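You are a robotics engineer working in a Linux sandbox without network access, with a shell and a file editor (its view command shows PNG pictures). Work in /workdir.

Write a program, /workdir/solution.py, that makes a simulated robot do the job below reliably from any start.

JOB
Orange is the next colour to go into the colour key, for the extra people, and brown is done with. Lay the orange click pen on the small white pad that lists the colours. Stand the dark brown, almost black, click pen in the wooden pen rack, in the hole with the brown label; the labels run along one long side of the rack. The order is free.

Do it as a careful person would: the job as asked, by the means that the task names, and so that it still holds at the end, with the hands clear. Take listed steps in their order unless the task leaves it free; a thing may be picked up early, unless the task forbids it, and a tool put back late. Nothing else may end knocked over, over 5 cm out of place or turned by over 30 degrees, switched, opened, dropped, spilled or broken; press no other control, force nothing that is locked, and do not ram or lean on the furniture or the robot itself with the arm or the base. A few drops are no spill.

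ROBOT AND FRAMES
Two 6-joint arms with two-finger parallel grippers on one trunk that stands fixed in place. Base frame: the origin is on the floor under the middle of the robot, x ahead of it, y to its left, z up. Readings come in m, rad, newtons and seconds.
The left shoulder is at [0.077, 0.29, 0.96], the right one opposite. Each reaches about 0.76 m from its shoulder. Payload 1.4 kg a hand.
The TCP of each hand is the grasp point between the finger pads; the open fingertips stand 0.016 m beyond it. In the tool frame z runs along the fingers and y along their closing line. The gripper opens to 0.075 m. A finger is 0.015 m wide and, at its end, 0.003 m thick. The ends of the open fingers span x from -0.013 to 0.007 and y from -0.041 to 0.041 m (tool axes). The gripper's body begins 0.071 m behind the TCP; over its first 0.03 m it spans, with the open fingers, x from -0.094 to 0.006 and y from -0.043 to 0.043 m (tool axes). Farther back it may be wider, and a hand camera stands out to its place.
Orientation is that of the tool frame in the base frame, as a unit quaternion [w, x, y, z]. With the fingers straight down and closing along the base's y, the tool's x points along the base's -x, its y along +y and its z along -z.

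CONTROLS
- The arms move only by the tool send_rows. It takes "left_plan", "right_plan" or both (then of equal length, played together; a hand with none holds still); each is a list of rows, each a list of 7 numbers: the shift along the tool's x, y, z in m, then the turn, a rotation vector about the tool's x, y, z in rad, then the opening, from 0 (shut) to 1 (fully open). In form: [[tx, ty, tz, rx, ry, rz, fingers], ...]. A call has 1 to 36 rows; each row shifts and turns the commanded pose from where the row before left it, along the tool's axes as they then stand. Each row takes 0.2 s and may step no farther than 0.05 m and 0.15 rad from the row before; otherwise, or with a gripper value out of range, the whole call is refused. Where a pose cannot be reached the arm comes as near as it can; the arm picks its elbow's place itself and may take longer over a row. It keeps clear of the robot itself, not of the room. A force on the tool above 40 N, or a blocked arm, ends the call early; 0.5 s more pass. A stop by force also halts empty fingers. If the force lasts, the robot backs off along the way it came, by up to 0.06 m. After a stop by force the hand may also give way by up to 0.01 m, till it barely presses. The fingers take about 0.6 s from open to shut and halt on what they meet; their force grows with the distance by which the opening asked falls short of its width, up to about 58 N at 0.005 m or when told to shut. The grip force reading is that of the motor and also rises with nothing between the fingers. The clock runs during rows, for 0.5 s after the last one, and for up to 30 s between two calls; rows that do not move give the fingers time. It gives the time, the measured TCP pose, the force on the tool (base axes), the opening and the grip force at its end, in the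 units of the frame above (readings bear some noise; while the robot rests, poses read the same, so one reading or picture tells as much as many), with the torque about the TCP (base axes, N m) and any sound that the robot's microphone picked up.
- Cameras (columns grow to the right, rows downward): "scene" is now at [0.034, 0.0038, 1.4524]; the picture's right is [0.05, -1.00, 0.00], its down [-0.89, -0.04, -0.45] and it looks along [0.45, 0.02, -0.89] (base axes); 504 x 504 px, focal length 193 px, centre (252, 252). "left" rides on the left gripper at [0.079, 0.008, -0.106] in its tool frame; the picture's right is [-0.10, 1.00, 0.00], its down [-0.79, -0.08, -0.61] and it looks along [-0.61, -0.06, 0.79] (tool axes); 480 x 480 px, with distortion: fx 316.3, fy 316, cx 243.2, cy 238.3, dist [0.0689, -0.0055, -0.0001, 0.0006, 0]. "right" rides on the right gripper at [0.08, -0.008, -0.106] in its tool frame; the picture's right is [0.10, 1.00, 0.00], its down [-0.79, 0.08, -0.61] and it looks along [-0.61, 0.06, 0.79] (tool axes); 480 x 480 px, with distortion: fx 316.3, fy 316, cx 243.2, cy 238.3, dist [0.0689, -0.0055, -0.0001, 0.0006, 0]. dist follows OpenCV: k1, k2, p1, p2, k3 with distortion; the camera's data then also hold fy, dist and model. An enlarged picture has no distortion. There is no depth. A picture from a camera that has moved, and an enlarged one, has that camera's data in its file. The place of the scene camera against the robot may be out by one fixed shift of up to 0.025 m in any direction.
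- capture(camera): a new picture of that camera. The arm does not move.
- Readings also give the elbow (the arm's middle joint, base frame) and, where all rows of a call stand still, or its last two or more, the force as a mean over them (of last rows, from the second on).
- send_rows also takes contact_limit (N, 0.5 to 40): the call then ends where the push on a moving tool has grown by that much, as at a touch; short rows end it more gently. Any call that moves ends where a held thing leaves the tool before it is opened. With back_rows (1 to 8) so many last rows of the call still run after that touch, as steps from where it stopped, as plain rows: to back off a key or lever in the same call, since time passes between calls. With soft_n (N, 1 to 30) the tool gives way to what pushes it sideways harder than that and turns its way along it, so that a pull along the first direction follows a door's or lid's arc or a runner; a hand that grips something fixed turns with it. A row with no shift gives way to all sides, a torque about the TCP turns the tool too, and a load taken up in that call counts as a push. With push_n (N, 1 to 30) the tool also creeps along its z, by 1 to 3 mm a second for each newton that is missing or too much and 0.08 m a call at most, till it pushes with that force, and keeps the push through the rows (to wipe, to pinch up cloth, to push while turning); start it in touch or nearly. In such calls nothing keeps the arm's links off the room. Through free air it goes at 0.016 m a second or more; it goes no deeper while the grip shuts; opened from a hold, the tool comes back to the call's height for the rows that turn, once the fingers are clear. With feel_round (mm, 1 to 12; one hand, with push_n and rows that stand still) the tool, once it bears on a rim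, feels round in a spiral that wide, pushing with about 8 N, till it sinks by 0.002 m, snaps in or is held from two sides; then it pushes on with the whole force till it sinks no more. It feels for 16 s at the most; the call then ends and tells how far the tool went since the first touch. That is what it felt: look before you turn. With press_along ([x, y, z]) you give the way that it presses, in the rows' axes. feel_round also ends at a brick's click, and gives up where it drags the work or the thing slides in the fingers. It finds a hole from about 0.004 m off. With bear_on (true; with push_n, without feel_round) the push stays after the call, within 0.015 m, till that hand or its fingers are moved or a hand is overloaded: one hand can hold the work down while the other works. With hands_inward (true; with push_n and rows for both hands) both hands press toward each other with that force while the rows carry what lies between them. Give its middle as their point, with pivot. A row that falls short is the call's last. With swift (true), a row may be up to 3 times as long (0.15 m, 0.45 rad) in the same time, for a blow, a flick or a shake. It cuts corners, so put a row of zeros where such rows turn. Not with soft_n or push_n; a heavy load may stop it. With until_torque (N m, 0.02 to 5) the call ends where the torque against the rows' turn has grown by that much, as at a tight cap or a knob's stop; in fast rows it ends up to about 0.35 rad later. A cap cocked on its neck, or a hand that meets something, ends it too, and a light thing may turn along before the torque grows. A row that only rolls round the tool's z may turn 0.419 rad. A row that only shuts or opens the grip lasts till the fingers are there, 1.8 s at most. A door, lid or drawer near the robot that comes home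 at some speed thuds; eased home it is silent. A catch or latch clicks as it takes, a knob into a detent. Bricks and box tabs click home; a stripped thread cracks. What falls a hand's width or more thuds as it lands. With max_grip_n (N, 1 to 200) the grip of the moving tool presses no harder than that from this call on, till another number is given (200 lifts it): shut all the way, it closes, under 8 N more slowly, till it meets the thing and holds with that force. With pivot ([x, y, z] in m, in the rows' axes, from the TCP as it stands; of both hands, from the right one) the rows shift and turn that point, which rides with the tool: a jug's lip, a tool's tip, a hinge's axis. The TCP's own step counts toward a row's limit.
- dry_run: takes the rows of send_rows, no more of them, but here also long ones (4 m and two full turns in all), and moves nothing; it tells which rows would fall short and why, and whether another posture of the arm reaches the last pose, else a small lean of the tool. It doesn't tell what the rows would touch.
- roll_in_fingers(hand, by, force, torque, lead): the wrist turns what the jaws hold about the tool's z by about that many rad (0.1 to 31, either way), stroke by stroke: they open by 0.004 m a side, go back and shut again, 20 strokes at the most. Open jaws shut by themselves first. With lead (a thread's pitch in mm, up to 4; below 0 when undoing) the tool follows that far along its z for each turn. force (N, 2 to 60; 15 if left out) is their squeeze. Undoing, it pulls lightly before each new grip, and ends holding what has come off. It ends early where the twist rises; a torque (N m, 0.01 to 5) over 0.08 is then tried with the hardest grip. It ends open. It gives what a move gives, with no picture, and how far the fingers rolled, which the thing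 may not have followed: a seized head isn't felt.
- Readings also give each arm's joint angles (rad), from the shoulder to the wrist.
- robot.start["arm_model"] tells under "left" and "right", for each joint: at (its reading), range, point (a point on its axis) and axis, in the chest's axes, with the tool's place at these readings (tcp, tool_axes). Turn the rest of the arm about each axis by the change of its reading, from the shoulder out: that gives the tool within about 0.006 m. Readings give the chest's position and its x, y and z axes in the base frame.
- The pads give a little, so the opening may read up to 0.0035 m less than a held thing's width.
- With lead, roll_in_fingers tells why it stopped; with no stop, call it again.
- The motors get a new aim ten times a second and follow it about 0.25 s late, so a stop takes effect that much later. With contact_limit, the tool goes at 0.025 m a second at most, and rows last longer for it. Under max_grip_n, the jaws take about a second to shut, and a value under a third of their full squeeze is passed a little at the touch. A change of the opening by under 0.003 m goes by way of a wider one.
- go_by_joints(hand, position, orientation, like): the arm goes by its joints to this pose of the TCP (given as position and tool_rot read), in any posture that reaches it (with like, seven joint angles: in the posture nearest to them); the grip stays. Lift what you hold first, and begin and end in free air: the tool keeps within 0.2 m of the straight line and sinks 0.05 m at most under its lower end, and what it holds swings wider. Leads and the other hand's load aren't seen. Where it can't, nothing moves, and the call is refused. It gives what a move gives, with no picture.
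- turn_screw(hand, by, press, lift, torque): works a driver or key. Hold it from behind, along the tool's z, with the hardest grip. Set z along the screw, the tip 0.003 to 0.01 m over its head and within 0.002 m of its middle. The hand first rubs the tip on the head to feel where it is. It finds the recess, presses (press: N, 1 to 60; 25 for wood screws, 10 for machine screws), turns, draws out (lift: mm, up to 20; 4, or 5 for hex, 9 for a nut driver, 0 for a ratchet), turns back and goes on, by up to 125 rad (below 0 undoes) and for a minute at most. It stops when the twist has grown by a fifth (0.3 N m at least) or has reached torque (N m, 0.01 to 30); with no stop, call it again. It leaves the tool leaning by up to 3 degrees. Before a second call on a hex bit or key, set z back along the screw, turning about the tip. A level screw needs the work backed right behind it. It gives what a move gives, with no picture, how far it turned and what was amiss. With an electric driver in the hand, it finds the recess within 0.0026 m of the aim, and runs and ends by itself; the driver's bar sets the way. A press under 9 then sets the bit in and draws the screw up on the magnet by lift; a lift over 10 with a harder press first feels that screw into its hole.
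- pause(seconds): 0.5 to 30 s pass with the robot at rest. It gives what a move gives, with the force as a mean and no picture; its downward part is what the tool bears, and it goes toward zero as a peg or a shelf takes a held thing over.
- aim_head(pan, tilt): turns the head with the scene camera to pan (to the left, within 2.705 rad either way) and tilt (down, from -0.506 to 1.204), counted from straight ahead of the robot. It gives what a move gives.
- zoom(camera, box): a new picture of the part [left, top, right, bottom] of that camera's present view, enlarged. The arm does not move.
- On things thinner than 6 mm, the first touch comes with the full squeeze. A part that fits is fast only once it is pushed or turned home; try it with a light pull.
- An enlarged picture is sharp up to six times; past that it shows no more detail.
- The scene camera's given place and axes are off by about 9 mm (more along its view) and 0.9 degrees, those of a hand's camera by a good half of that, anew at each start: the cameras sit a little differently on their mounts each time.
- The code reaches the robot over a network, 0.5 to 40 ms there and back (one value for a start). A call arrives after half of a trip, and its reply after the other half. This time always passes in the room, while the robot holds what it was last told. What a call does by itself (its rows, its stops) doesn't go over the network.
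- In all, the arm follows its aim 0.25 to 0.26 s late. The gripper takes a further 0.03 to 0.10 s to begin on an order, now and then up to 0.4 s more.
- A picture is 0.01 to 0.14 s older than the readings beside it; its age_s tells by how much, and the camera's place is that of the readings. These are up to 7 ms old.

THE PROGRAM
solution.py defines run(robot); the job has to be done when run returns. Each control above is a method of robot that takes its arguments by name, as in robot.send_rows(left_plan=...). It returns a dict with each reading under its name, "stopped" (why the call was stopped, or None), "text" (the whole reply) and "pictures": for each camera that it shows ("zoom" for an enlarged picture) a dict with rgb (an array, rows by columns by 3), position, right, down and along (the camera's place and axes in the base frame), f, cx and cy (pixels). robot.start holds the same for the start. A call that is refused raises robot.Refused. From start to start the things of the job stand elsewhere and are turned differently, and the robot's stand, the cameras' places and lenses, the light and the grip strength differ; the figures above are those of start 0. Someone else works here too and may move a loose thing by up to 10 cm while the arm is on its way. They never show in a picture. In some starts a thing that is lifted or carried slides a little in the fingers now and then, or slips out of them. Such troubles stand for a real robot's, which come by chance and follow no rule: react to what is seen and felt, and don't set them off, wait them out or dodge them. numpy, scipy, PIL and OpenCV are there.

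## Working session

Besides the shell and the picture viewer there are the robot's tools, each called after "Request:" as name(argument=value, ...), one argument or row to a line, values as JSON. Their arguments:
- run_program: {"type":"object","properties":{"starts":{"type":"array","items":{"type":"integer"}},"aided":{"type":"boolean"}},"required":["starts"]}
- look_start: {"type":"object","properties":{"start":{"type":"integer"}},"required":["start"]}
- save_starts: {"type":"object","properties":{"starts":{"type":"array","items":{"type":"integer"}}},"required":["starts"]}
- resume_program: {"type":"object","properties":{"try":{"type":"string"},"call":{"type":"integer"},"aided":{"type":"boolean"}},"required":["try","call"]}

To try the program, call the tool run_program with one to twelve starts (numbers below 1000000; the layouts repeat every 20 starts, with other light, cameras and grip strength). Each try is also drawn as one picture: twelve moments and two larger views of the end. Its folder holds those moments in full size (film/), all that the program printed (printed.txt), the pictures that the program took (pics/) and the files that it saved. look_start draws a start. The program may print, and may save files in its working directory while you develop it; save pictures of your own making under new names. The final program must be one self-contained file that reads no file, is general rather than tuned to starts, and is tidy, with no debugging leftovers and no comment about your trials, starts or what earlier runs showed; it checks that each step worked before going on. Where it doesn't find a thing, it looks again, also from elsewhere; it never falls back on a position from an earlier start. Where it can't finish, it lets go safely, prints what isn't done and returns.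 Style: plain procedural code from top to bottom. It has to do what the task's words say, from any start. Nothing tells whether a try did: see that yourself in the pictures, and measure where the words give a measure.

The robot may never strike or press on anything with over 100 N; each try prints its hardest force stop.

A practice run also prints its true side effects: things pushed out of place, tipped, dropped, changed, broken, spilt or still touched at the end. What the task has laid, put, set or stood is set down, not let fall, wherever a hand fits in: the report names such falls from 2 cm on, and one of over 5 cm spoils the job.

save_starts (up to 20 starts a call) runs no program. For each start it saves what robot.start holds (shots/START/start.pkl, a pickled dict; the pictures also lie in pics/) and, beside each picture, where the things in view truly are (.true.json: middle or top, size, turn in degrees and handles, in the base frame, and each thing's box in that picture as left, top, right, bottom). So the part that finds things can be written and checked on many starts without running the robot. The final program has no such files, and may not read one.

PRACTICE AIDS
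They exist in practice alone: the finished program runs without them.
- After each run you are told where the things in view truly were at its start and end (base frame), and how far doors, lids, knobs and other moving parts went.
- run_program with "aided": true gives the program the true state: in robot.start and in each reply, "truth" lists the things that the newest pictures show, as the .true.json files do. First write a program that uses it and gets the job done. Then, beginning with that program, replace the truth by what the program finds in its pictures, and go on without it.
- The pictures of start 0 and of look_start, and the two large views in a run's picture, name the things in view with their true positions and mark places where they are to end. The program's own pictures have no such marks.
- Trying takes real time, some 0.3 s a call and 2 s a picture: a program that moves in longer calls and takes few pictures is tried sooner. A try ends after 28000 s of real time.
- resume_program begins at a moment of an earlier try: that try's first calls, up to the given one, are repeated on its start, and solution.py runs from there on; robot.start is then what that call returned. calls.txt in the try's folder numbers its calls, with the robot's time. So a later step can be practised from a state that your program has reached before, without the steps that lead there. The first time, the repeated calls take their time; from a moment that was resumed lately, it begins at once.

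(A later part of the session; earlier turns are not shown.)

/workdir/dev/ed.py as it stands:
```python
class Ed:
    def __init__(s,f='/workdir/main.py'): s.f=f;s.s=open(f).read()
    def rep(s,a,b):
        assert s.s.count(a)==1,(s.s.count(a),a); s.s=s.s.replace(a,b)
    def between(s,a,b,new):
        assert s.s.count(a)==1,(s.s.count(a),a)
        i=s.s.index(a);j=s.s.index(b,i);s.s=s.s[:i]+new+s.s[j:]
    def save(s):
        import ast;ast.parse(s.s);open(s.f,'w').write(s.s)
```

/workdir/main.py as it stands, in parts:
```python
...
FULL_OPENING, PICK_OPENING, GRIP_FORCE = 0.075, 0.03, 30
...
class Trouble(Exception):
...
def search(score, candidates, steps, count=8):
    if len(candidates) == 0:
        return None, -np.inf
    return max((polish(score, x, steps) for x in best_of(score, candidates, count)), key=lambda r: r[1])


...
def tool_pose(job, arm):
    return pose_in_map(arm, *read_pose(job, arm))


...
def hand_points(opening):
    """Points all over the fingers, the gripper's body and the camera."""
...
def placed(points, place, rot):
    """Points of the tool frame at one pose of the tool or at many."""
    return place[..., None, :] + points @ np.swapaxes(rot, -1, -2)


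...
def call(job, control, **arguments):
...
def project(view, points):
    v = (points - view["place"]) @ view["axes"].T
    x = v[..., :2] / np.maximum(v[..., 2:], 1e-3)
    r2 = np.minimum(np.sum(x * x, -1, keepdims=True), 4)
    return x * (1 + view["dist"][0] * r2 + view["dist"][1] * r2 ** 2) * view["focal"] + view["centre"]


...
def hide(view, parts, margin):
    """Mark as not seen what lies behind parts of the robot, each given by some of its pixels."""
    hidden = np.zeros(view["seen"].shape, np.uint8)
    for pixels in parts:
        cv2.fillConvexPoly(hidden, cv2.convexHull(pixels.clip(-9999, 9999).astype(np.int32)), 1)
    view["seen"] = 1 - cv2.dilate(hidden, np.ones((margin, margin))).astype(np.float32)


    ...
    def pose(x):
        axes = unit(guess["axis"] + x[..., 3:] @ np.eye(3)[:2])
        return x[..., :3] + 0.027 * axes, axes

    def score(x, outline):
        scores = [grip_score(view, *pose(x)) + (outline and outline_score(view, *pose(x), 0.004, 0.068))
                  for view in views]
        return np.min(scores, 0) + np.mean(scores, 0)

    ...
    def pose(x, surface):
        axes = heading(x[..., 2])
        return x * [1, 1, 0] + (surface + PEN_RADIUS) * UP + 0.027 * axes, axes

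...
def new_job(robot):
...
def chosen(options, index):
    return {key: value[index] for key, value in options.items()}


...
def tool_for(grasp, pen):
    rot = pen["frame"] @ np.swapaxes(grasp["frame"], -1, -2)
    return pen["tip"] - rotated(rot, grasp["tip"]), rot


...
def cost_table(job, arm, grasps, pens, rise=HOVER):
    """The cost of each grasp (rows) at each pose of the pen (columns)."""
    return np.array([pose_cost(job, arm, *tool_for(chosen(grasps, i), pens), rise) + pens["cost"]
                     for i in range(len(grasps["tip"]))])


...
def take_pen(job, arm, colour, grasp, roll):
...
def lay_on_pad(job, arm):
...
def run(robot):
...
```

```bash
cd /workdir; sed -n 900,1340p main.py
```

```text
        park(job, arm)


def new_job(robot):
    job = {"robot": robot, "reading": robot.start, "rack": None, "calibrated": False, "laid": False, "stands": False,
           "detours": {"orange": 0, "brown": 0}, "picks": [], "watches": 0,
           "arms": {hand: read_arm(robot.start, hand) for hand in ("right", "left")}}
    for arm in job["arms"].values():
        reset_command(job, arm)
    call(job, "aim_head", pan=0.0, tilt=1.03)
    job["head"] = make_view(call(job, "capture", camera="scene")["pictures"]["scene"])
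    return job


# ---------------------------------------------------------------- planning

def all_grasps():
    """Ways to hold a pen: its tip towards the camera or away, the hand's lean along it, the place held."""
    flip, lean, hold = grid([1, -1], np.arange(-35, 26, 5) * DEG, [0.025, 0.04, 0.055, 0.07, 0.08, 0.105]).T
    axis, back = flip[:, None] * about(1, -lean)[..., 0], -about(1, -lean)[..., 2]
    return {"frame": pen_frame(axis, back), "tip": PINCH + hold[:, None] * axis,
            "cost": 0.5 * (lean / (25 * DEG)) ** 2 + 0.7 * ((hold - PEN_MIDDLE) / 0.04) ** 2,
            "upends": (flip > 0) & (lean > 14 * DEG) & (hold > 0.075) & (hold < 0.09)}


def chosen(options, index):
    return {key: value[index] for key, value in options.items()}


def lying(middle, yaw, roll):
    """A level pen, with the hand rolled about it by that much."""
    axis = heading(yaw)
    return {"tip": middle + PEN_MIDDLE * axis, "frame": pen_frame(axis, UP) @ about(0, roll)}


def tool_for(grasp, pen):
    rot = pen["frame"] @ np.swapaxes(grasp["frame"], -1, -2)
    return pen["tip"] - rotated(rot, grasp["tip"]), rot


def pose_cost(job, arm, place, rot, rise):
    """How tight it is to come straight down to these poses; infinite where it cannot be done."""
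    slack = np.minimum(slack_at(arm, place, rot), slack_at(arm, place + rise * UP, rot))
    cost, able = np.full(slack.shape, np.inf), slack > 0.08
    points = hand_points(PICK_OPENING)
    cloud = placed(points, place[able], rot[able])
    gap, height = rack_gap(job, cloud).min(-1), cloud[:, points[:, 2] < -0.05, 2].min(-1) - DESK
    as_read = placed(points[points[:, 2] < -0.07], place[able] - arm["shift"], arm["twist"].T @ rot[able])
    trunk = np.maximum(as_read[..., 0] - TRUNK_FRONT, as_read[..., 2] - TRUNK_TOP).min(-1)
    tight = (ramp(slack[able], 0.35, 0.08) ** 2 + ramp(gap, 0.035, 0.006) ** 2 + ramp(height, 0.04, 0.022) ** 2
             + ramp(trunk, 0.03, 0.005) ** 2 + 6 * ramp(gap, 0.006, -0.003))
    cost[able] = np.where((gap > -0.003) & (height > 0.022) & (trunk > 0.005), 3 * tight, np.inf)
    return cost


def cost_table(job, arm, grasps, pens, rise=HOVER):
    """The cost of each grasp (rows) at each pose of the pen (columns)."""
    return np.array([pose_cost(job, arm, *tool_for(chosen(grasps, i), pens), rise) + pens["cost"]
                     for i in range(len(grasps["tip"]))])


def room_map(job, pen):
    """For each cell of the map, how far it is to the desk's edge or to anything but this pen."""
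    bare = job["bare"].astype(np.uint8)
    ends = (pen_points(pen["tip"], pen["axis"])[[0, -1], :2] - MAP_ORIGIN) / CELL
    cv2.line(bare, *(tuple(int(c) for c in end[::-1]) for end in ends), 1, 26)
    return cv2.distanceTransform(bare, cv2.DIST_L2, 3) * CELL


def room_at(room, points):
    cells = np.clip(((points[..., :2] - MAP_ORIGIN) / CELL).astype(int), 0, np.array(MAP_SHAPE) - 1)
    return room[cells[..., 0], cells[..., 1]]


def pick_costs(job, arm, grasps, pen):
    """For each grasp, the cost of taking the lying pen with it, and the best roll of the hand.

    A grasp costs more where a like one was tried and has left the pen lying in the same place.
    """
    rolls = np.array([0, -7, 7, -14, 14]) * DEG
    poses = dict(lying(middle_of(pen), np.full(len(rolls), yaw_of(pen["axis"])), rolls), cost=(rolls / (9 * DEG)) ** 2)
    table = cost_table(job, arm, grasps, poses)
    beside = grid([0], [-PICK_OPENING / 2, PICK_OPENING / 2], [PINCH[2]])
    room = room_at(room_map(job, pen), placed(beside, *tool_for(grasps, chosen(poses, 0)))).min(-1)
    failures = sum(angle_between(grasps["frame"][..., 0], axis) < 12 * DEG for hand, axis, middle in job["picks"]
                   if hand == arm["name"] and np.linalg.norm(middle - middle_of(pen)) < 0.01)
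    return table.min(1) + grasps["cost"] + 3 * ramp(room, 0.012, 0) + failures, rolls[table.argmin(1)]


def pad_goals(job):
    """Ways for the pen to lie on the pad: best in its middle and along its long side."""
    u, v, turn, roll = grid([-0.015, 0, 0.015], [-0.015, 0, 0.015], np.arange(0, 360, 15) * DEG,
                            np.arange(-24, 25, 8) * DEG).T
    middles = on_thing(job["pad"], np.c_[u, v], DESK + PAD_THICKNESS + PEN_RADIUS)
    cost = 1.5 * np.sin(turn) ** 2 + (u ** 2 + 2 * v ** 2) / 0.02 ** 2 + (roll / (18 * DEG)) ** 2
    return dict(lying(middles, job["pad"][2] + turn, roll), cost=cost)


def hole_goals(job):
    """Ways for the pen to stand in its hole: the side that the hand comes from, and how near the bottom."""
    side, short = grid(np.arange(-130, -60, 5) * DEG, [0.001, 0.007, 0.014]).T
    return {"tip": job["hole"] + (short - HOLE_DEPTH)[:, None] * UP, "frame": pen_frame(-UP, heading(side)),
            "cost": ((side + 95 * DEG) / (30 * DEG)) ** 2 + short / 0.005}


def desk_goals(job, pen):
    """Ways for the pen to lie on bare desk, well clear of the edge and of other things."""
    places = with_yaws(spots(0, 0.025, middle_of(pen), 0.2).reshape(-1, 3), np.arange(0, 360, 20) * DEG)
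    middles = places * [1, 1, 0] + (DESK + PEN_RADIUS) * UP
    goals = lying(middles, places[:, 2], np.zeros(len(places)))
    body = pen_points(goals["tip"][:, None], goals["frame"][:, None, :, 0])
    room = np.minimum(room_at(room_map(job, pen), body), rack_gap(job, body) - 0.01).min(-1)
    goals["cost"] = 3 * ramp(room, 0.07, 0.025) ** 2 + 4 * np.linalg.norm(middles - middle_of(pen), axis=-1)
    return chosen(goals, np.nonzero(room > 0.025)[0])


def plan_move(job, colour):
    """The arm, grasp and roll with which to take the pen, and a place to lay it first if that is easier."""
    pen, grasps, right = job["pens"][colour], all_grasps(), job["arms"]["right"]
    if colour == "orange":
        finish = cost_table(job, right, grasps, pad_goals(job), CARRY).min(1)
    else:
        finish = np.where(grasps["upends"], cost_table(job, right, grasps, hole_goals(job)).min(1), np.inf)
    costs, rolls = pick_costs(job, right, grasps, pen)
    k = (costs + finish).argmin()
    plans = [(costs[k] + finish[k], right, chosen(grasps, k), rolls[k], None)]
    stops, detour = desk_goals(job, pen), DETOUR_COST * (1 + 2 * job["detours"][colour])
    if plans[0][0] > detour + (finish + grasps["cost"]).min() and len(stops["cost"]):
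        useful = np.argsort(finish + grasps["cost"])[:30 if colour == "orange" else 3]
        onward = (cost_table(job, right, chosen(grasps, useful), stops) + (finish + grasps["cost"])[useful, None]).min(0)
        stops = chosen(dict(stops, cost=onward), np.argsort(onward)[:150])
        for arm in job["arms"].values():
            costs, rolls = pick_costs(job, arm, grasps, pen)
            table = cost_table(job, arm, grasps, stops) + costs[:, None] + detour
            k, j = np.unravel_index(table.argmin(), table.shape)
            plans.append((table[k, j], arm, chosen(grasps, k), rolls[k], chosen(stops, j)))
    cost, *plan = min(plans, key=lambda p: p[0])
    if np.isinf(cost):
        raise Trouble(f"there is no way to take the {colour} pen to its place")
    return plan


def best_goal(job, arm, goals):
    """The easiest of the goals for the pen as it now sits in the hand."""
    costs = pose_cost(job, arm, *tool_for(arm["held"], goals), CARRY) + goals["cost"]
    if not np.isfinite(costs).any():
        raise Trouble("the pen cannot be put down as it is held")
    return chosen(goals, costs.argmin())


def watching_pose(job, arm, best_side):
    """A pose from which the hand's camera looks at the hole from the side, past its own fingers."""
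    side, slope, roll = grid(np.arange(50, 150, 10), [35, 40, 45, 50], [-30, -15, 0, 15, 30]).T * DEG
    sight = -heading(side) * np.cos(slope)[:, None] - UP * np.sin(slope)[:, None]
    right = unit(np.cross(UP, sight))
    axes = np.stack([right, np.cross(sight, right), sight], -1) @ about(2, roll) @ about(0, -16 * DEG)
    eye_place, eye_rot = arm["eye"]
    rot = axes @ eye_rot
    place = job["hole"] + 0.025 * UP - WATCH_DISTANCE * sight + axes @ eye_place
    liking = ((side - best_side) / (30 * DEG)) ** 2 + ((slope - 38 * DEG) / (12 * DEG)) ** 2 + (roll / (40 * DEG)) ** 2
    k = (np.minimum(pose_cost(job, arm, place, rot, 0), 99) + liking).argmin()
    return place[k], rot[k]


# ---------------------------------------------------------------- the steps

def sure_look(job, arm):
    """A look that is placed in the map; from a little higher where the first shows too little grain."""
    for rise in (0, 0.02, 0.03):
        if rise:
            shift_by(job, arm, rise * UP)
        view = look(job, arm)
        if view["sure"]:
            return view
    raise Trouble(f"the {arm['name']} camera cannot tell where it is")


def pen_under_hand(job, view, colour, expected):
    pen = find_pen(job, view, colour, expected)
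    if (pen is None or np.linalg.norm(middle_of(pen) - middle_of(expected)) > 0.02
            or angle_between(pen["axis"], expected["axis"]) > 10 * DEG):
        raise Trouble(f"the {colour} pen is not where it was")
    return pen


def take_pen(job, arm, colour, grasp, roll):
    def pose(of):
        return tool_for(grasp, lying(middle_of(of), yaw_of(of["axis"]), roll))

    pen = job["pens"][colour]
    job["picks"].append((arm["name"], grasp["frame"][:, 0], middle_of(pen)))
    place, rot = pose(pen)
    arm["opening"] = PICK_OPENING
    travel(job, arm, place + HOVER * UP, rot)
    pen = pen_under_hand(job, sure_look(job, arm), colour, pen)
    place, rot = pose(pen)
    travel(job, arm, place + 2 * SKIM * UP, rot)
    for _ in range(4):
        settle(job, arm, place + SKIM * UP, rot)
        pen = pen_under_hand(job, look(job, arm), colour, pen)
        place, rot = pose(pen)
        at, turned = tool_pose(job, arm)
        if np.linalg.norm((at - place)[:2]) < 0.003 and np.linalg.norm(rotvec(turned @ rot.T)) < 3 * DEG:
            break
    if touch_down(job, arm, place, rot, pen["tip"][2] - PEN_RADIUS) > 0.006:
        shift_by(job, arm, CARRY * UP)
        raise Trouble("something is in the fingers' way")
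    set_grip(job, arm, 0)
    check_hold(job, arm)
    at, turned = tool_pose(job, arm)
    axis = unit(pen["axis"] @ turned * [1, 0, 1])
    arm["held"] = {"tip": (pen["tip"] - at) @ turned * [1, 0, 1], "frame": pen_frame(axis, -UP), "from": pen}
    shift_by(job, arm, CARRY * UP)
    check_hold(job, arm)


def release(job, arm, opening, way):
    """Open the fingers and draw them off that way."""
    set_grip(job, arm, opening)
    arm["held"] = None
    shift_by(job, arm, way)


def lay_down(job, arm, goal):
    """Lower the pen and let go once it rests at the goal; one that hangs askew rests on one end first."""
    place, rot = tool_for(arm["held"], goal)
    travel(job, arm, place + SKIM * UP, rot)
    look(job, arm)
    check_hold(job, arm)
    if touch_down(job, arm, place, rot, goal["tip"][2] - PEN_RADIUS) > SKIM:
        shift_by(job, arm, CARRY * UP)
        raise Trouble("something is under the pen")
    release(job, arm, 0.022, 0.05 * UP)


def carry_over(job, arm, goal, height):
    place, rot = tool_for(arm["held"], goal)
    travel(job, arm, place + height * UP, rot)
    check_hold(job, arm)
    return look(job, arm)


def lay_on_desk(job, arm, goal, height):
    """Lay the pen down at the goal, unless the rack or the pad has come to be there."""
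    pale, seen = sample(carry_over(job, arm, goal, height), spots(DESK, CELL), "pale", "seen")
    job["bare"] &= cv2.morphologyEx((pale * seen > 0.5).astype(np.uint8), cv2.MORPH_OPEN, np.ones((15, 15))) == 0
    if room_at(room_map(job, arm["held"]["from"]), pen_points(goal["tip"], goal["frame"][:, 0])).min() < 0.016:
        raise Trouble("the place on the desk is no longer free")
    lay_down(job, arm, goal)


def lay_on_pad(job, arm):
    for _ in range(4):
        view = carry_over(job, arm, best_goal(job, arm, pad_goals(job)), CARRY)
        pad = find_pad(view, job["pad"])
        if pad is None:
            shift_by(job, arm, 0.06 * UP)
            pad = find_pad(look(job, arm), job["pad"])
        if pad is None:
            break
        moved = np.linalg.norm(pad[:2] - job["pad"][:2]) > 0.015
        job["pad"] = pad
        if not moved:
            lay_down(job, arm, best_goal(job, arm, pad_goals(job)))
            job["laid"] = True
            return
    raise Trouble("the pad is not where it was")


def watch_from_side(job, side_view):
    """An enlarged view of the hole from the left hand, lined up on the rack."""
    view = zoom_on(job, "left", side_view, job["hole"] + 0.03 * UP, 2.5)
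    rack, score = refine_rack(view, job["rack"])
    error = on_thing(rack, in_thing(job["rack"], job["hole"][None]), RACK_TOP)[0] - job["hole"]
    if score < 0.2 or np.linalg.norm(error) > 0.012:
        raise Trouble("the rack is not where it was")
    return dict(view, place=view["place"] - error)


def watch_from_head(job):
    """An enlarged view of the hole from the head. It makes sure of the label and follows the rack."""
    view = zoom_on(job, "scene", job["head"], job["hole"] + 0.02 * UP, 6)
    rack, score = refine_rack(view, job["rack"])
    hole = brown_hole(view, rack)
    if score < 0.3 or hole is None or np.linalg.norm(hole - job["hole"]) > 0.012:
        raise Trouble("the brown label is not where it was")
    job.update(rack=rack, hole=hole)
    return view


def measure_held_pen(job, arm, views):
    """Find the upright pen, and bring the arm's errors and the pen's seat in the fingers up to date."""
    (place, rot), held = tool_pose(job, arm), arm["held"]
    guess = {"tip": place + rot @ held["tip"], "axis": rot @ held["frame"][:, 0]}
    pen = find_held_pen(views, guess, 0.015) or find_held_pen(views, guess, 0.04)
    if pen is None:
        raise Trouble("the brown pen does not show above the rack")
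    axis = unit(pen["axis"] @ rot * [1, 0, 1])
    turn = matrix(np.cross(rot @ axis, pen["axis"]))
    pinch = place + turn @ rot @ PINCH
    held.update(tip=PINCH + axis * ((pen["tip"] - pinch) @ pen["axis"]), frame=pen_frame(axis, -UP))
    arm["twist"] = turn @ arm["twist"]
    arm["shift"] = arm["shift"] + pen["tip"] - place - turn @ rot @ held["tip"]
    return pen


def stand_in_rack(job, arm, side_view):
    """Turn the pen upright, steer it down to the bottom of its hole, and let go."""
    def pose(height):
        return tool_for(arm["held"], dict(goal, tip=job["hole"] + height * UP))

    goal = best_goal(job, arm, hole_goals(job))
    watch_from_side(job, side_view)
    travel(job, arm, *pose(0.04))
    for attempt in range(10):
        check_hold(job, arm)
        views = watch_from_head(job), watch_from_side(job, side_view)
        pen = measure_held_pen(job, arm, views)
        height, off = pen["tip"][2] - RACK_TOP, np.linalg.norm((pen["tip"] - job["hole"])[:2])
        tilt, leeway = angle_between(pen["axis"], -UP), 1 + attempt / 6
        if height < -0.006 and off < 0.005 and tilt < 5 * DEG:
            break
        if 0.002 < height < 0.016 and off < 0.0015 * leeway and tilt < 1.5 * DEG * leeway:
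            glide(job, arm, *pose(-0.013))
            continue
        if height < 0.002:
            shift_by(job, arm, (0.012 - height) * UP)
        goal = best_goal(job, arm, hole_goals(job))
        settle(job, arm, *pose(0.01), tolerance=0.001)
    else:
        raise Trouble("the pen does not line up with its hole")
    place, rot = pose(best_goal(job, arm, hole_goals(job))["tip"][2] - RACK_TOP)
    glide(job, arm, place, rot)
    check_hold(job, arm)
    if tool_pose(job, arm)[0][2] > place[2] + 0.01:
        raise Trouble("the pen does not go down into its hole")
    job["stands"] = True
    release(job, arm, 0.036, -0.06 * rot[:, 2])


def start_watching(job):
    """Point the left hand's camera at the hole; from another side once it has been needed twice."""
    left, sides = job["arms"]["left"], [95, 95, 125]
    left["opening"] = FULL_OPENING
    travel(job, left, *watching_pose(job, left, sides[job["watches"] % len(sides)] * DEG))
    job["watches"] += 1
    return sure_look(job, left)


def move_pen(job, colour):
    """Take the pen to its place, or else to where it can be taken better."""
    if any(thing is None for thing in (job["pens"][colour], job["pad" if colour == "orange" else "hole"])):
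        raise Trouble(f"the {colour} pen or its place is not to be seen")
    arm, grasp, roll, stop = plan_move(job, colour)
    side_view = start_watching(job) if colour == "brown" and stop is None else None
    if colour == "orange":
        job["laid"] = False
    take_pen(job, arm, colour, grasp, roll)
    if stop is not None:
        job["detours"][colour] += 1
        lay_on_desk(job, arm, stop, CARRY)
    elif colour == "orange":
        lay_on_pad(job, arm)
    else:
        stand_in_rack(job, arm, side_view)


def put_aside(job, arm):
    """Lay the pen that is in the hand on bare desk."""
    place, rot = tool_pose(job, arm)
    lowest = placed(pen_points(arm["held"]["tip"], arm["held"]["frame"][:, 0]), place, rot)[:, 2].min()
    shift_by(job, arm, max(RACK_TOP + 0.025 - lowest, 0) * UP)
    lay_on_desk(job, arm, best_goal(job, arm, desk_goals(job, arm["held"]["from"])), HOVER)


def let_go(job, arm):
    """Open the shut fingers, after lowering a pen that is between them till it touches something."""
    place, rot = tool_pose(job, arm)
    if holds_pen(job, arm):
        down = [*(-0.01 * UP @ read_pose(job, arm)[1]).tolist(), 0, 0, 0, 0]
        rows = [down] * int(np.clip((place[2] - DESK) / 0.01, 1, 36))
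        call(job, "send_rows", contact_limit=8, **{arm["name"] + "_plan": rows})
        reset_command(job, arm)
    release(job, arm, PICK_OPENING, -0.05 * rot[:, 2])


def clear_hands(job):
    """Empty both hands and park them, an idle one first."""
    for arm in sorted(job["arms"].values(), key=lambda a: a["opening"] == 0):
        for _ in range(4):
            if arm["held"] is not None and holds_pen(job, arm):
                with suppress(Trouble):
                    put_aside(job, arm)
        if arm["opening"] == 0:
            let_go(job, arm)
        with suppress(Trouble):
            park(job, arm)


def is_done(job, colour):
    pen = job["pens"][colour]
    if colour == "brown":
        return job["stands"]
    return (job["laid"] and pen is not None and job["pad"] is not None
            and np.all(np.abs(in_thing(job["pad"], middle_of(pen))) < PAD_HALF - 0.028))


def run(robot):
    job = new_job(robot)
    tries, undone = {"orange": 0, "brown": 0}, ["orange", "brown"]
    for _ in range(24):
        try:
            clear_hands(job)
            survey(job)
            for arm in job["arms"].values():
                if arm["eye"] is None:
                    calibrate_eye(job, arm)
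                    look(job, arm)
                    park(job, arm)
            if not all_found(job):
                look_around(job)
            undone = [colour for colour in tries if not is_done(job, colour)]
            open_tasks = [colour for colour in undone if tries[colour] < 8]
            if not open_tasks:
                break
            colour = min(open_tasks, key=lambda c: tries[c] // 3)
            tries[colour] += 1
            move_pen(job, colour)
        except Trouble as trouble:
            print(f"Looking again, as {trouble}.")
    with suppress(Trouble):
        clear_hands(job)
    for colour in undone:
        print(f"Not done: the {colour} pen is not in its place.")
```

```bash
cd /workdir; cat dev/res.py; cat dev/build.sh; diff <(head -1333 solution.py) main.py && echo same; sed -n 110,135p runs/022_start40/calls.txt | cut -c1-200
```

```text
# ---- dev: resumed after the orange pen was laid and the brown one dropped
_nj=new_job
def new_job(robot):
    job=_nj(robot);job['laid']=True;job['watches']=1
    return job
#!/bin/sh
cd /workdir; cat main.py $1 dev/instr.py dev/rec.py > solution.py; python3 -c "import ast;ast.parse(open('solution.py').read())"
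same
110 332.2 s zoom
111 340.2 s send_rows
112 341.0 s send_rows
113 341.1 s zoom
114 341.3 s zoom
115 344.3 s send_rows
116 345.6 s send_rows
117 348.4 s send_rows
118 351.1 s send_rows
119 353.9 s send_rows
120 359.0 s send_rows
121 359.9 s send_rows
122 361.7 s send_rows
123 369.4 s send_rows
124 370.1 s send_rows
125 370.2 s zoom
126 370.2 s zoom
127 370.3 s zoom
128 370.3 s zoom
129 370.4 s zoom
130 370.4 s zoom
131 402.3 s send_rows
132 402.4 s capture
133 412.0 s send_rows
134 412.0 s capture
135 420.1 s send_rows
```

Request:
resume_program(
  try="022_start40",
  call=124,
)

```text
start 40: the program ran to its end; ended at 677 s after 105 calls; force stops 0; side effects: none; picture: runs/023_start40/film.png
truly, at the start (base frame, m): orange click pen middle [0.498, -0.135, 0.765], turned 164.0 degrees; color key pad middle [0.655, -0.121, 0.763], turned 59.0 degrees; brown click pen middle [0.418, -0.001, 0.765], turned -179.0 degrees; brown rack hole top [0.412, 0.21, 0.77], turned -45.0 degrees; pen rack middle [0.403, 0.219, 0.789], turned -45.0 degrees; brown pen clip middle [0.462, 0.0, 0.772], turned to -0.0 degrees (shut 0.0, open 9.0); orange pen clip middle [0.541, -0.148, 0.772], turned to -0.0 degrees (shut 0.0, open 9.0); lime green pen button middle [0.574, 0.121, 0.765], slid to -0.0 (shut 0.0, open 0.008); blue pen button middle [0.587, 0.134, 0.765], slid to 0.0035 (shut 0.0, open 0.008); blue pen clip middle [0.595, 0.119, 0.769], turned to -0.0 degrees (shut 0.0, open 9.0); lime green pen clip middle [0.594, 0.116, 0.765], turned to -0.0 degrees (shut 0.0, open 9.0); coaster middle [0.438, 0.382, 0.763], turned -45.0 degrees; lime green click pen middle [0.627, 0.085, 0.765], turned -34.0 degrees; red click pen middle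 [0.578, 0.29, 0.765], turned 52.0 degrees; blue click pen middle [0.635, 0.097, 0.765], turned -37.0 degrees; teal click pen middle [0.564, 0.314, 0.765], turned 49.0 degrees
truly, at the end (base frame, m): orange click pen middle [0.659, -0.124, 0.772], turned 163.0 degrees; color key pad middle [0.655, -0.121, 0.763], turned 59.0 degrees; brown click pen middle [0.414, 0.213, 0.837], turned -132.0 degrees; brown rack hole top [0.412, 0.21, 0.77], turned -45.0 degrees; yellow pencil middle [0.264, 0.568, 0.763], turned 48.0 degrees; notepad middle [0.347, 0.495, 0.763], turned -48.0 degrees; eraser middle [0.191, 0.587, 0.766], turned 35.0 degrees; coaster middle [0.439, 0.383, 0.763], turned -46.0 degrees; brown pen button middle [0.418, 0.219, 0.9], slid to -0.0 (shut 0.0, open 0.008); brown pen clip middle [0.424, 0.219, 0.88], turned to -0.0 degrees (shut 0.0, open 9.0); pen rack middle [0.403, 0.219, 0.789], turned -45.0 degrees; teal pen clip middle [0.53, 0.285, 0.769], turned to -0.0 degrees (shut 0.0, open 9.0); teal pen button middle [0.522, 0.266, 0.765], slid to -0.0 (shut 0.0, open 0.008); teal click pen middle [0.564, 0.314, 0.765], turned 49.0 degrees; purple pen button middle [0.535, 0.264, 0.765], slid to -0.0 (shut 0.0, open 0.008); purple pen clip middle [0.553, 0.274, 0.769], turned to -0.0 degrees (shut 0.0, open 9.0)
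truly, parts that move: brown pen clip turns from 0 (shut) to 9 (open) degrees: -0 at the start, -0 to -0 on the way, -0 at the end; orange pen clip turns from 0 (shut) to 9 (open) degrees: -0 at the start, -0 to -0 on the way, -0 at the end; lime green pen button slides from 0 (shut) to 8 (open) mm: -0 at the start, -0 to -0 on the way, -0 at the end; blue pen button slides from 0 (shut) to 8 (open) mm: 3.5 at the start, 3.5 to 3.5 on the way, 3.5 at the end; blue pen clip turns from 0 (shut) to 9 (open) degrees: -0 at the start, -0 to -0 on the way, -0 at the end; lime green pen clip turns from 0 (shut) to 9 (open) degrees: -0 at the start, -0 to -0 on the way, -0 at the end; right table drawer slides from 0 (shut) to 300 (open) mm: 0 at the start, 0 to 0 on the way, 0 at the end; tabbed bible pages turns from 0 (shut) to 180 (open) degrees: -0 at the start, -0 to -0 on the way, -0 at the end
```

View /workdir/runs/023_start40/film.png

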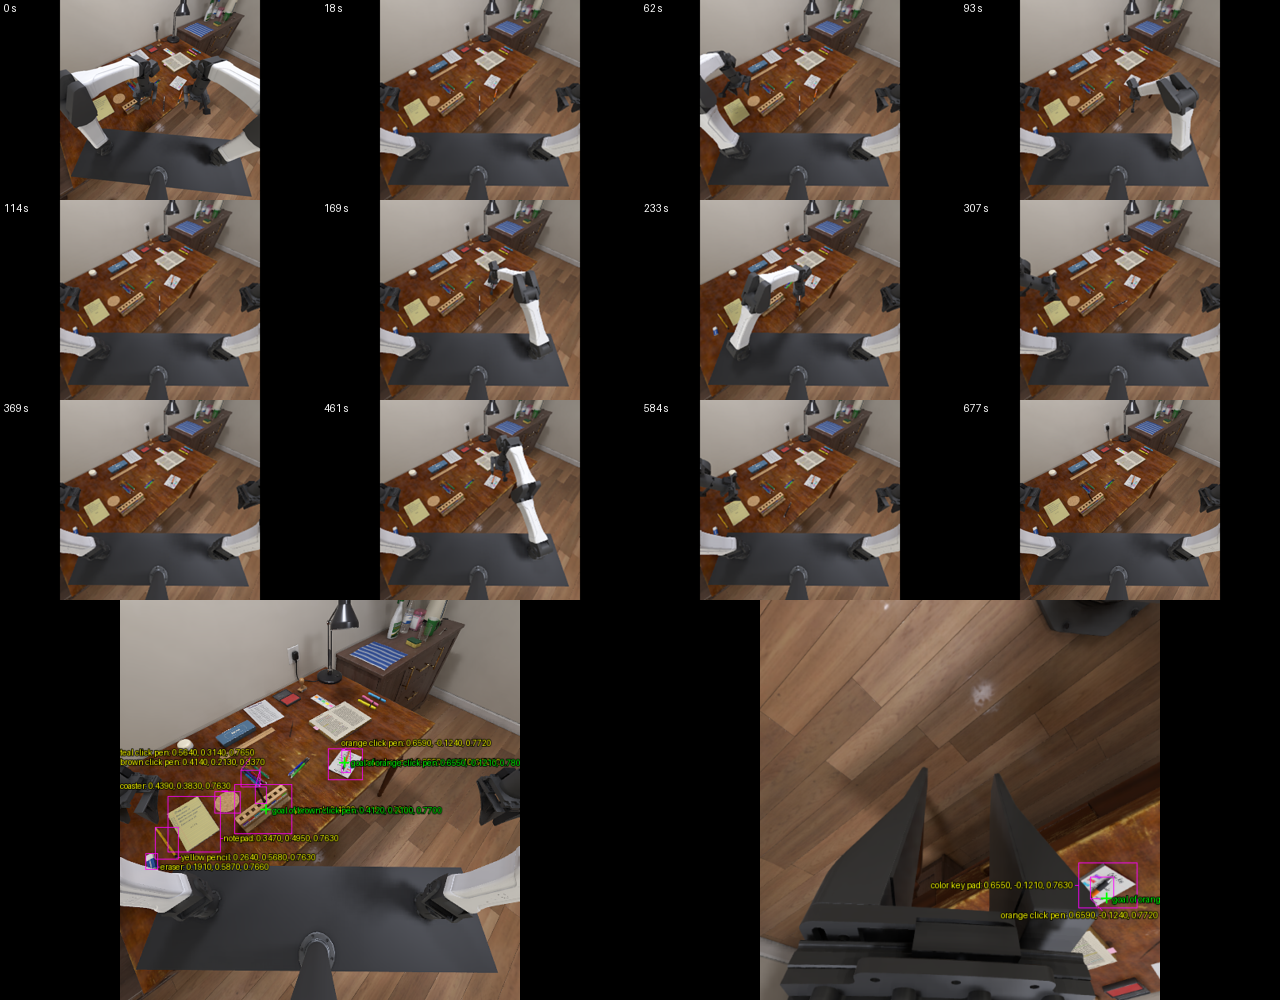

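```bash
cd /workdir; cat runs/023_start40/printed.txt; cut -c1-170 runs/023_start40/trace.txt | head -80
```

```text
11 find_pad [ 664.  -119.4] 148.6 1.0
11 standing_score 0.02
11 find_pen orange [ 667.5 -121.3  772. ] 163.1 0.77
11 find_pen brown None 
11 survey rack [411.2 223.4] 134.8 hole [0.4203 0.2142 0.818 ]
15 calibrate_eye right [ -1.3  -1.5 134.4]
16 look right sure=False shift[0. 0. 0.] twist[0. 0. 0.] at[ 280.6 -470.4  928.9]
21 calibrate_eye left [  3.    0.3 141. ]
22 look left sure=True shift[ 9.2  3.8 -1.2] twist[ 0.6 -1.6 -0.3] at[407.5 203.  930.9]
25 look right sure=True shift[4.3 8.8 0.2] twist[ 0.2  2.7 -0.3] at[ 304.3 -310.6  959.9]
25 standing_score 0.00
25 find_pen brown None 
27 look right sure=True shift[ 3.8  7.9 -1.2] twist[ 0.6  2.4 -0.1] at[ 439.  -339.4  950.5]
27 standing_score 0.00
27 find_pen brown None 
29 look right sure=True shift[ -9.2   0.6 -22.5] twist[-0.4  6.3 -0.3] at[ 551.6 -267.   925.2]
29 standing_score 0.00
29 find_pen brown None 
31 look right sure=True shift[ -0.6  -4.4 -13.3] twist[-1.1  2.2 -0.1] at[ 559.1 -126.5  953.7]
31 standing_score 0.00
31 find_pen brown None 
33 look right sure=True shift[21.5  6.4 14.9] twist[ 0.5 -1.9 -0. ] at[366.6 -68.3 998.5]
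33 standing_score 0.00
33 find_pen brown None 
36 look left sure=True shift[ 9.4  5.1 -0.9] twist[ 0.6 -1.7 -0.3] at[300.7 322.7 958.9]
36 standing_score 0.00
36 find_pen brown [425.6 288.9 765. ] -56.0 0.73
37 plan_move brown left f-1 lean-10 s105 deep0.0 roll-7 via [375.6  88.9 765. ] -20.0
39 look left sure=True shift[9.7 5.6 1.8] twist[ 0.9 -1.7 -0.2] at[407.4 323.1 863.5]
39 find_pen brown [424.7 290.  765. ] -55.8 0.69
43 settle miss[-0.1 -0.1 -0.5] [-0.  -0.2 -0. ]
44 look left sure=True shift[10.7  4.2  1.1] twist[ 0.7 -1.4 -0.6] at[405.7 320.3 789.1]
44 find_pen brown [425.6 289.6 765. ] -56.8 0.67
45 glide miss[-0.3 -0.   1.2] F[1.7, -0.4, 3.7]
45 touch_down miss[-0.3 -0.   2.7] F[1.7, -0.4, 3.7]
46 set_grip 0 w0.0114 f28.5 at[407.9 323.3 777.6]
47 take_pen f-1 lean-10 s105 deep1.5
49 look left sure=True shift[ 8.8  4.1 -1.8] twist[ 0.6 -1.7 -0.4] at[339.7 100.  818.6]
51 look left sure=True shift[ 9.   4.  -1.6] twist[ 0.5 -1.5 -0.6] at[340.3  99.9 795.9]
52 glide miss[-1.4  1.9  1.2] F[-1.2, -0.2, 3.7]
52 touch_down miss[-1.4  1.9 -1.1] F[-1.2, -0.2, 3.7]
53 set_grip 0.022 w0.0214 f0.1 at[338.4 103.2 777.1]
61 find_pad [ 664.  -119.4] 148.6 1.0
61 standing_score 0.02
61 find_pen orange [ 667.5 -121.4  772. ] 163.1 0.77
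61 find_pen brown [374.2  97.2 765. ] -20.7 0.82
61 survey rack [410.8 223. ] 134.7 hole [0.42   0.2138 0.818 ]
61 plan_move brown right f+1 lean20 s80 deep0.0 roll0 
63 look left sure=True shift[7.  7.4 3.2] twist[ 0.7 -1.7  0.1] at[ 358.8  361.6 1001.2]
66 look right sure=True shift[17.2 -8.9 -9.5] twist[-3.3  1.6 -0. ] at[355.4  86.7 832.9]
66 find_pen brown [372.6  95.6 765. ] -19.1 0.71
70 settle miss[-1.2 -0.4 -0.8] [-0.3  0.   0.1]
71 look right sure=True shift[ 18.4 -10.2 -10.8] twist[-3.6  1.7  0.1] at[358.1  98.9 787.5]
71 find_pen brown [373.7  97.5 765. ] -21.2 0.57
72 settle miss[-0.3  0.1  1.3] [-0.1 -0.   0.2]
73 look right sure=True shift[ 18.5 -10.1 -10.7] twist[-3.7  1.6  0.1] at[359.1 103.3 791.1]
73 find_pen brown [376.8  96.2 765. ] -21.1 0.56
74 settle miss[ 0.5 -0.6  0.6] [ 0.  -0.1 -0. ]
75 look right sure=True shift[ 16.7  -8.8 -10.7] twist[-3.7  1.6  0.3] at[361.1 102.5 790.3]
75 find_pen brown [373.3  97.5 765. ] -21.1 0.62
76 glide miss[-1.1 -1.   0.5] F[-0.7, -2.3, 2.0]
76 touch_down miss[-1.1 -1.   0.3] F[-0.7, -2.3, 2.0]
77 set_grip 0 w0.0091 f39.4 at[358.  102.6 775.6]
78 take_pen f+1 lean20 s81 deep0.0
79 watch_from_side 0.76 [-0.9 -1.8  0. ]
81 watch_from_head 0.99 [419.9 213.9 818. ]
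82 watch_from_side 0.72 [-1.  -2.1  0. ]
82 measure_held_pen tip[ 0.7 10.  42.2] tilt[1.8 1.7] errNone g[0.88, 0.83] f+1 lean22 s87 deep0.0 shift[ 14.3  -2.6 -10.5]
85 settle miss[ 0.4  0.2 -0.3] [-0.  -0.1 -0. ]
86 watch_from_head 0.80 [419.9 214.  818. ]
87 watch_from_side 0.70 [-1.2 -2.3  0. ]
87 measure_held_pen tip[ 1.3 -1.5 10.5] tilt[ 0.1 -1.4] errNone g[0.87, 0.85] f+1 lean21 s86 deep0.0 shift[ 15.2  -2.1 -10.6]
88 settle miss[-0.3 -0.4 -0.7] [-0.1  0.1  0.1]
89 watch_from_head 0.75 [419.9 214.  818. ]
90 watch_from_side 0.72 [-1.3 -2.5  0. ]
90 measure_held_pen tip[-0.2 -0.1  9.2] tilt[-0.1  1.2] errNone g[0.86, 0.85] f+1 lean22 s86 deep-0.0 shift[ 15.4  -3.6 -10.6]
91 glide miss[-1.2  0.2 -0.5] F[-1.6, -2.7, 0.7]
92 watch_from_head 0.66 [419.9 214.  818. ]
93 watch_from_side 0.70 [-1.1 -2.5  0. ]
93 measure_held_pen tip[  0.7  -0.4 -13.3] tilt[-0.2  0.5] errNone g[0.87, 0.84] f+1 lean22 s86 deep0.0 shift[ 17.7  -5.1 -10.6]
```

```bash
cd /workdir; awk 'length>120{print FILENAME": "FNR": "length": "$0}' main.py; python3 -m pyflakes main.py 2>&1 | head; python3 - <<'E'
import ast,re
src=open('main.py').read();t=ast.parse(src)
names=[n.name for n in t.body if isinstance(n,(ast.FunctionDef,ast.ClassDef))]
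for n in t.body:
    if isinstance(n,ast.Assign):
        for x in ast.walk(n.targets[0]):
            if isinstance(x,ast.Name):names.append(x.id)
for n in names:
    c=len(re.findall(r'\b'+n+r'\b',src))
    if c<2:print('unused',n)
# unused locals / args
for f in ast.walk(t):
    if isinstance(f,ast.FunctionDef):
        st={x.id for x in ast.walk(f) if isinstance(x,ast.Name) and isinstance(x.ctx,ast.Store)}|{a.arg for a in f.args.args}
        ld={x.id for x in ast.walk(f) if isinstance(x,ast.Name) and isinstance(x.ctx,ast.Load)}
        u=st-ld-{'_'}
        if u:print(f.name,u)
print([f.name for f in t.body if isinstance(f,ast.FunctionDef) and not ast.get_docstring(f)])
import cv2,numpy as np
print(cv2.__version__, cv2.findHomography(np.c_[np.arange(14.),np.arange(14.)],np.c_[np.arange(14.),np.arange(14.)],cv2.RANSAC,1.2))
E
for k in sag shift twist eye held opening q name sign base shoulder upper fore bend wrist tool limits; do echo -n "$k:$(grep -c "\"$k\"" main.py) "; done
```

```text
main.py: 31: 121: LOOKOUTS = np.array([[0.30, 0.32, 0.96], [0.44, 0.34, 0.95], [0.54, 0.26, 0.94], [0.52, 0.13, 0.95], [0.34, 0.08, 0.97]])
main.py: 501: 124:     hide(view, [project(view, placed(hand_points(FULL_OPENING), *tool_pose(job, arm))) for arm in job["arms"].values()], 61)
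main.py: 1029: 121:         onward = (cost_table(job, right, chosen(grasps, useful), stops) + (finish + grasps["cost"])[useful, None]).min(0)
python3.13: No module named pyflakes
['unit', 'heading', 'yaw_of', 'angle_between', 'rotated', 'rotvec', 'matrix', 'ramp', 'middle_of', 'best_of', 'search', 'slack_at', 'pose_in_map', 'read_pose', 'tool_pose', 'finger_corners', 'pen_points', 'call', 'set_grip', 'holds_pen', 'check_hold', 'shift_by', 'park', 'project', 'rays', 'at_height', 'with_yaws', 'hand_view', 'pen_radius', 'surface_at', 'all_found', 'new_job', 'chosen', 'tool_for', 'room_at', 'pen_under_hand', 'take_pen', 'carry_over', 'lay_on_pad', 'is_done', 'run']
4.12.0 (None, array([[0],
       [0],
       [0],
       [0],
       [0],
       [0],
       [0],
       [0],
       [0],
       [0],
       [0],
       [0],
       [0],
       [0]], dtype=uint8))
sag:4 shift:8 twist:7 eye:6 held:15 opening:12 q:8 name:19 sign:7 base:3 shoulder:3 upper:4 fore:4 bend:3 wrist:4 tool:6 limits:3 
```

```bash
cd /workdir; cp main.py dev/main_before_tidy.py; cat > dev/e_tidy.py <<'E'
from ed import Ed
e=Ed()
e.rep('''LOOKOUTS = np.array([[0.30, 0.32, 0.96], [0.44, 0.34, 0.95], [0.54, 0.26, 0.94], [0.52, 0.13, 0.95], [0.34, 0.08, 0.97]])
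''','''LOOKOUTS = np.array([[0.30, 0.32, 0.96], [0.44, 0.34, 0.95], [0.54, 0.26, 0.94],
                     [0.52, 0.13, 0.95], [0.34, 0.08, 0.97]])
''')
e.rep('''              for u in size // 2 - 3 * side // 2 + side * np.arange(3).astype(object)]
''','''              for u in (left, left + side, left + 2 * side)]
''')
e.rep('''    side = size // 4
    tiles =''','''    side = size // 4
    left = size // 2 - 3 * side // 2
    tiles =''')
e.rep('''    hide(view, [project(view, placed(hand_points(FULL_OPENING), *tool_pose(job, arm))) for arm in job["arms"].values()], 61)
''','''    hands = [placed(hand_points(FULL_OPENING), *tool_pose(job, arm)) for arm in job["arms"].values()]
    hide(view, [project(view, points) for points in hands], 61)
''')
e.rep('''    if plans[0][0] > detour + (finish + grasps["cost"]).min() and len(stops["cost"]):
        useful = np.argsort(finish + grasps["cost"])[:30 if colour == "orange" else 3]
        onward = (cost_table(job, right, chosen(grasps, useful), stops) + (finish + grasps["cost"])[useful, None]).min(0)
''','''    second_leg = finish + grasps["cost"]
    if plans[0][0] > detour + second_leg.min() and len(stops["cost"]):
        useful = np.argsort(second_leg)[:30 if colour == "orange" else 3]
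        onward = (cost_table(job, right, chosen(grasps, useful), stops) + second_leg[useful, None]).min(0)
''')
e.rep('''def take_pen(job, arm, colour, grasp, roll):
''','''def take_pen(job, arm, colour, grasp, roll):
    """Come down on the lying pen, steering by the hand's camera, grip it and lift it."""
''')
e.rep('''def lay_on_pad(job, arm):
''','''def lay_on_pad(job, arm):
    """Carry the pen over the pad, following the pad if it has been moved, and lay it there."""
''')
e.rep('''def new_job(robot):
''','''def new_job(robot):
    """All that is known of the robot and the desk, with the head turned to the desk."""
''')
e.rep('''def search(score, candidates, steps, count=8):
''','''def search(score, candidates, steps, count=8):
    """The highest of the peaks near the best candidates, and its score."""
''')
e.rep('''def tool_for(grasp, pen):
''','''def tool_for(grasp, pen):
    """The tool's place and rotation when it has this grasp on a pen at this pose."""
''')
e.rep('''def call(job, control, **arguments):
''','''def call(job, control, **arguments):
    """Use a control of the robot and keep its readings."""
''')
e.rep('''def run(robot):
''','''def run(robot):
    """Look, move one pen and look again, till both pens are seen in their places."""
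''')
e.save()
E
dev/py dev/e_tidy.py; awk 'length>120{print FILENAME": "FNR": "length": "$0}' main.py; diff dev/main_before_tidy.py main.py | head -80; grep -n "start\b\|trial\|run 0\|earlier\|TODO\|debug" main.py | grep -v "start," | head -20
```

```text
31c31,32
< LOOKOUTS = np.array([[0.30, 0.32, 0.96], [0.44, 0.34, 0.95], [0.54, 0.26, 0.94], [0.52, 0.13, 0.95], [0.34, 0.08, 0.97]])
---
> LOOKOUTS = np.array([[0.30, 0.32, 0.96], [0.44, 0.34, 0.95], [0.54, 0.26, 0.94],
>                      [0.52, 0.13, 0.95], [0.34, 0.08, 0.97]])
142a144
>     """The highest of the peaks near the best candidates, and its score."""
271a274
>     """Use a control of the robot and keep its readings."""
495a499
>     left = size // 2 - 3 * side // 2
497c501
<               for u in size // 2 - 3 * side // 2 + side * np.arange(3).astype(object)]
---
>               for u in (left, left + side, left + 2 * side)]
501c505,506
<     hide(view, [project(view, placed(hand_points(FULL_OPENING), *tool_pose(job, arm))) for arm in job["arms"].values()], 61)
---
>     hands = [placed(hand_points(FULL_OPENING), *tool_pose(job, arm)) for arm in job["arms"].values()]
>     hide(view, [project(view, points) for points in hands], 61)
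903a909
>     """All that is known of the robot and the desk, with the head turned to the desk."""
935a942
>     """The tool's place and rotation when it has this grasp on a pen at this pose."""
1027,1029c1034,1037
<     if plans[0][0] > detour + (finish + grasps["cost"]).min() and len(stops["cost"]):
<         useful = np.argsort(finish + grasps["cost"])[:30 if colour == "orange" else 3]
<         onward = (cost_table(job, right, chosen(grasps, useful), stops) + (finish + grasps["cost"])[useful, None]).min(0)
---
>     second_leg = finish + grasps["cost"]
>     if plans[0][0] > detour + second_leg.min() and len(stops["cost"]):
>         useful = np.argsort(second_leg)[:30 if colour == "orange" else 3]
>         onward = (cost_table(job, right, chosen(grasps, useful), stops) + second_leg[useful, None]).min(0)
1085a1094
>     """Come down on the lying pen, steering by the hand's camera, grip it and lift it."""
1151a1161
>     """Carry the pen over the pad, following the pad if it has been moved, and lay it there."""
1307a1318
>     """Look, move one pen and look again, till both pens are seen in their places."""
154:    model, chest = start["arm_model"][hand], np.array(start["chest position"])
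285:    """Put the commanded pose where the hand is, or just above, so that later rows start from a known pose."""
333:    """Joint angles along a straight line from the pose at start to a pose in the map."""
335:    first = pose_in_map(arm, *forward(arm, start))[0]
336:    count = int(max(np.linalg.norm(place - first) / step, np.abs(goal - start).max() / 0.1)) + 1
338:    rots = pose_in_map(arm, *forward(arm, start + share * (goal - start)))[1]
388:    start = inverse(arm, *read_pose(job, arm))[0]
390:    lead = 0.65 * STICTION * np.clip((path[-1] - start) / (0.4 * STICTION), -1, 1)
```

```bash
cd /workdir; cp main.py solution.py; python3 -c "import solution; print('ok')"; rm -rf __pycache__
```

```text
ok
```

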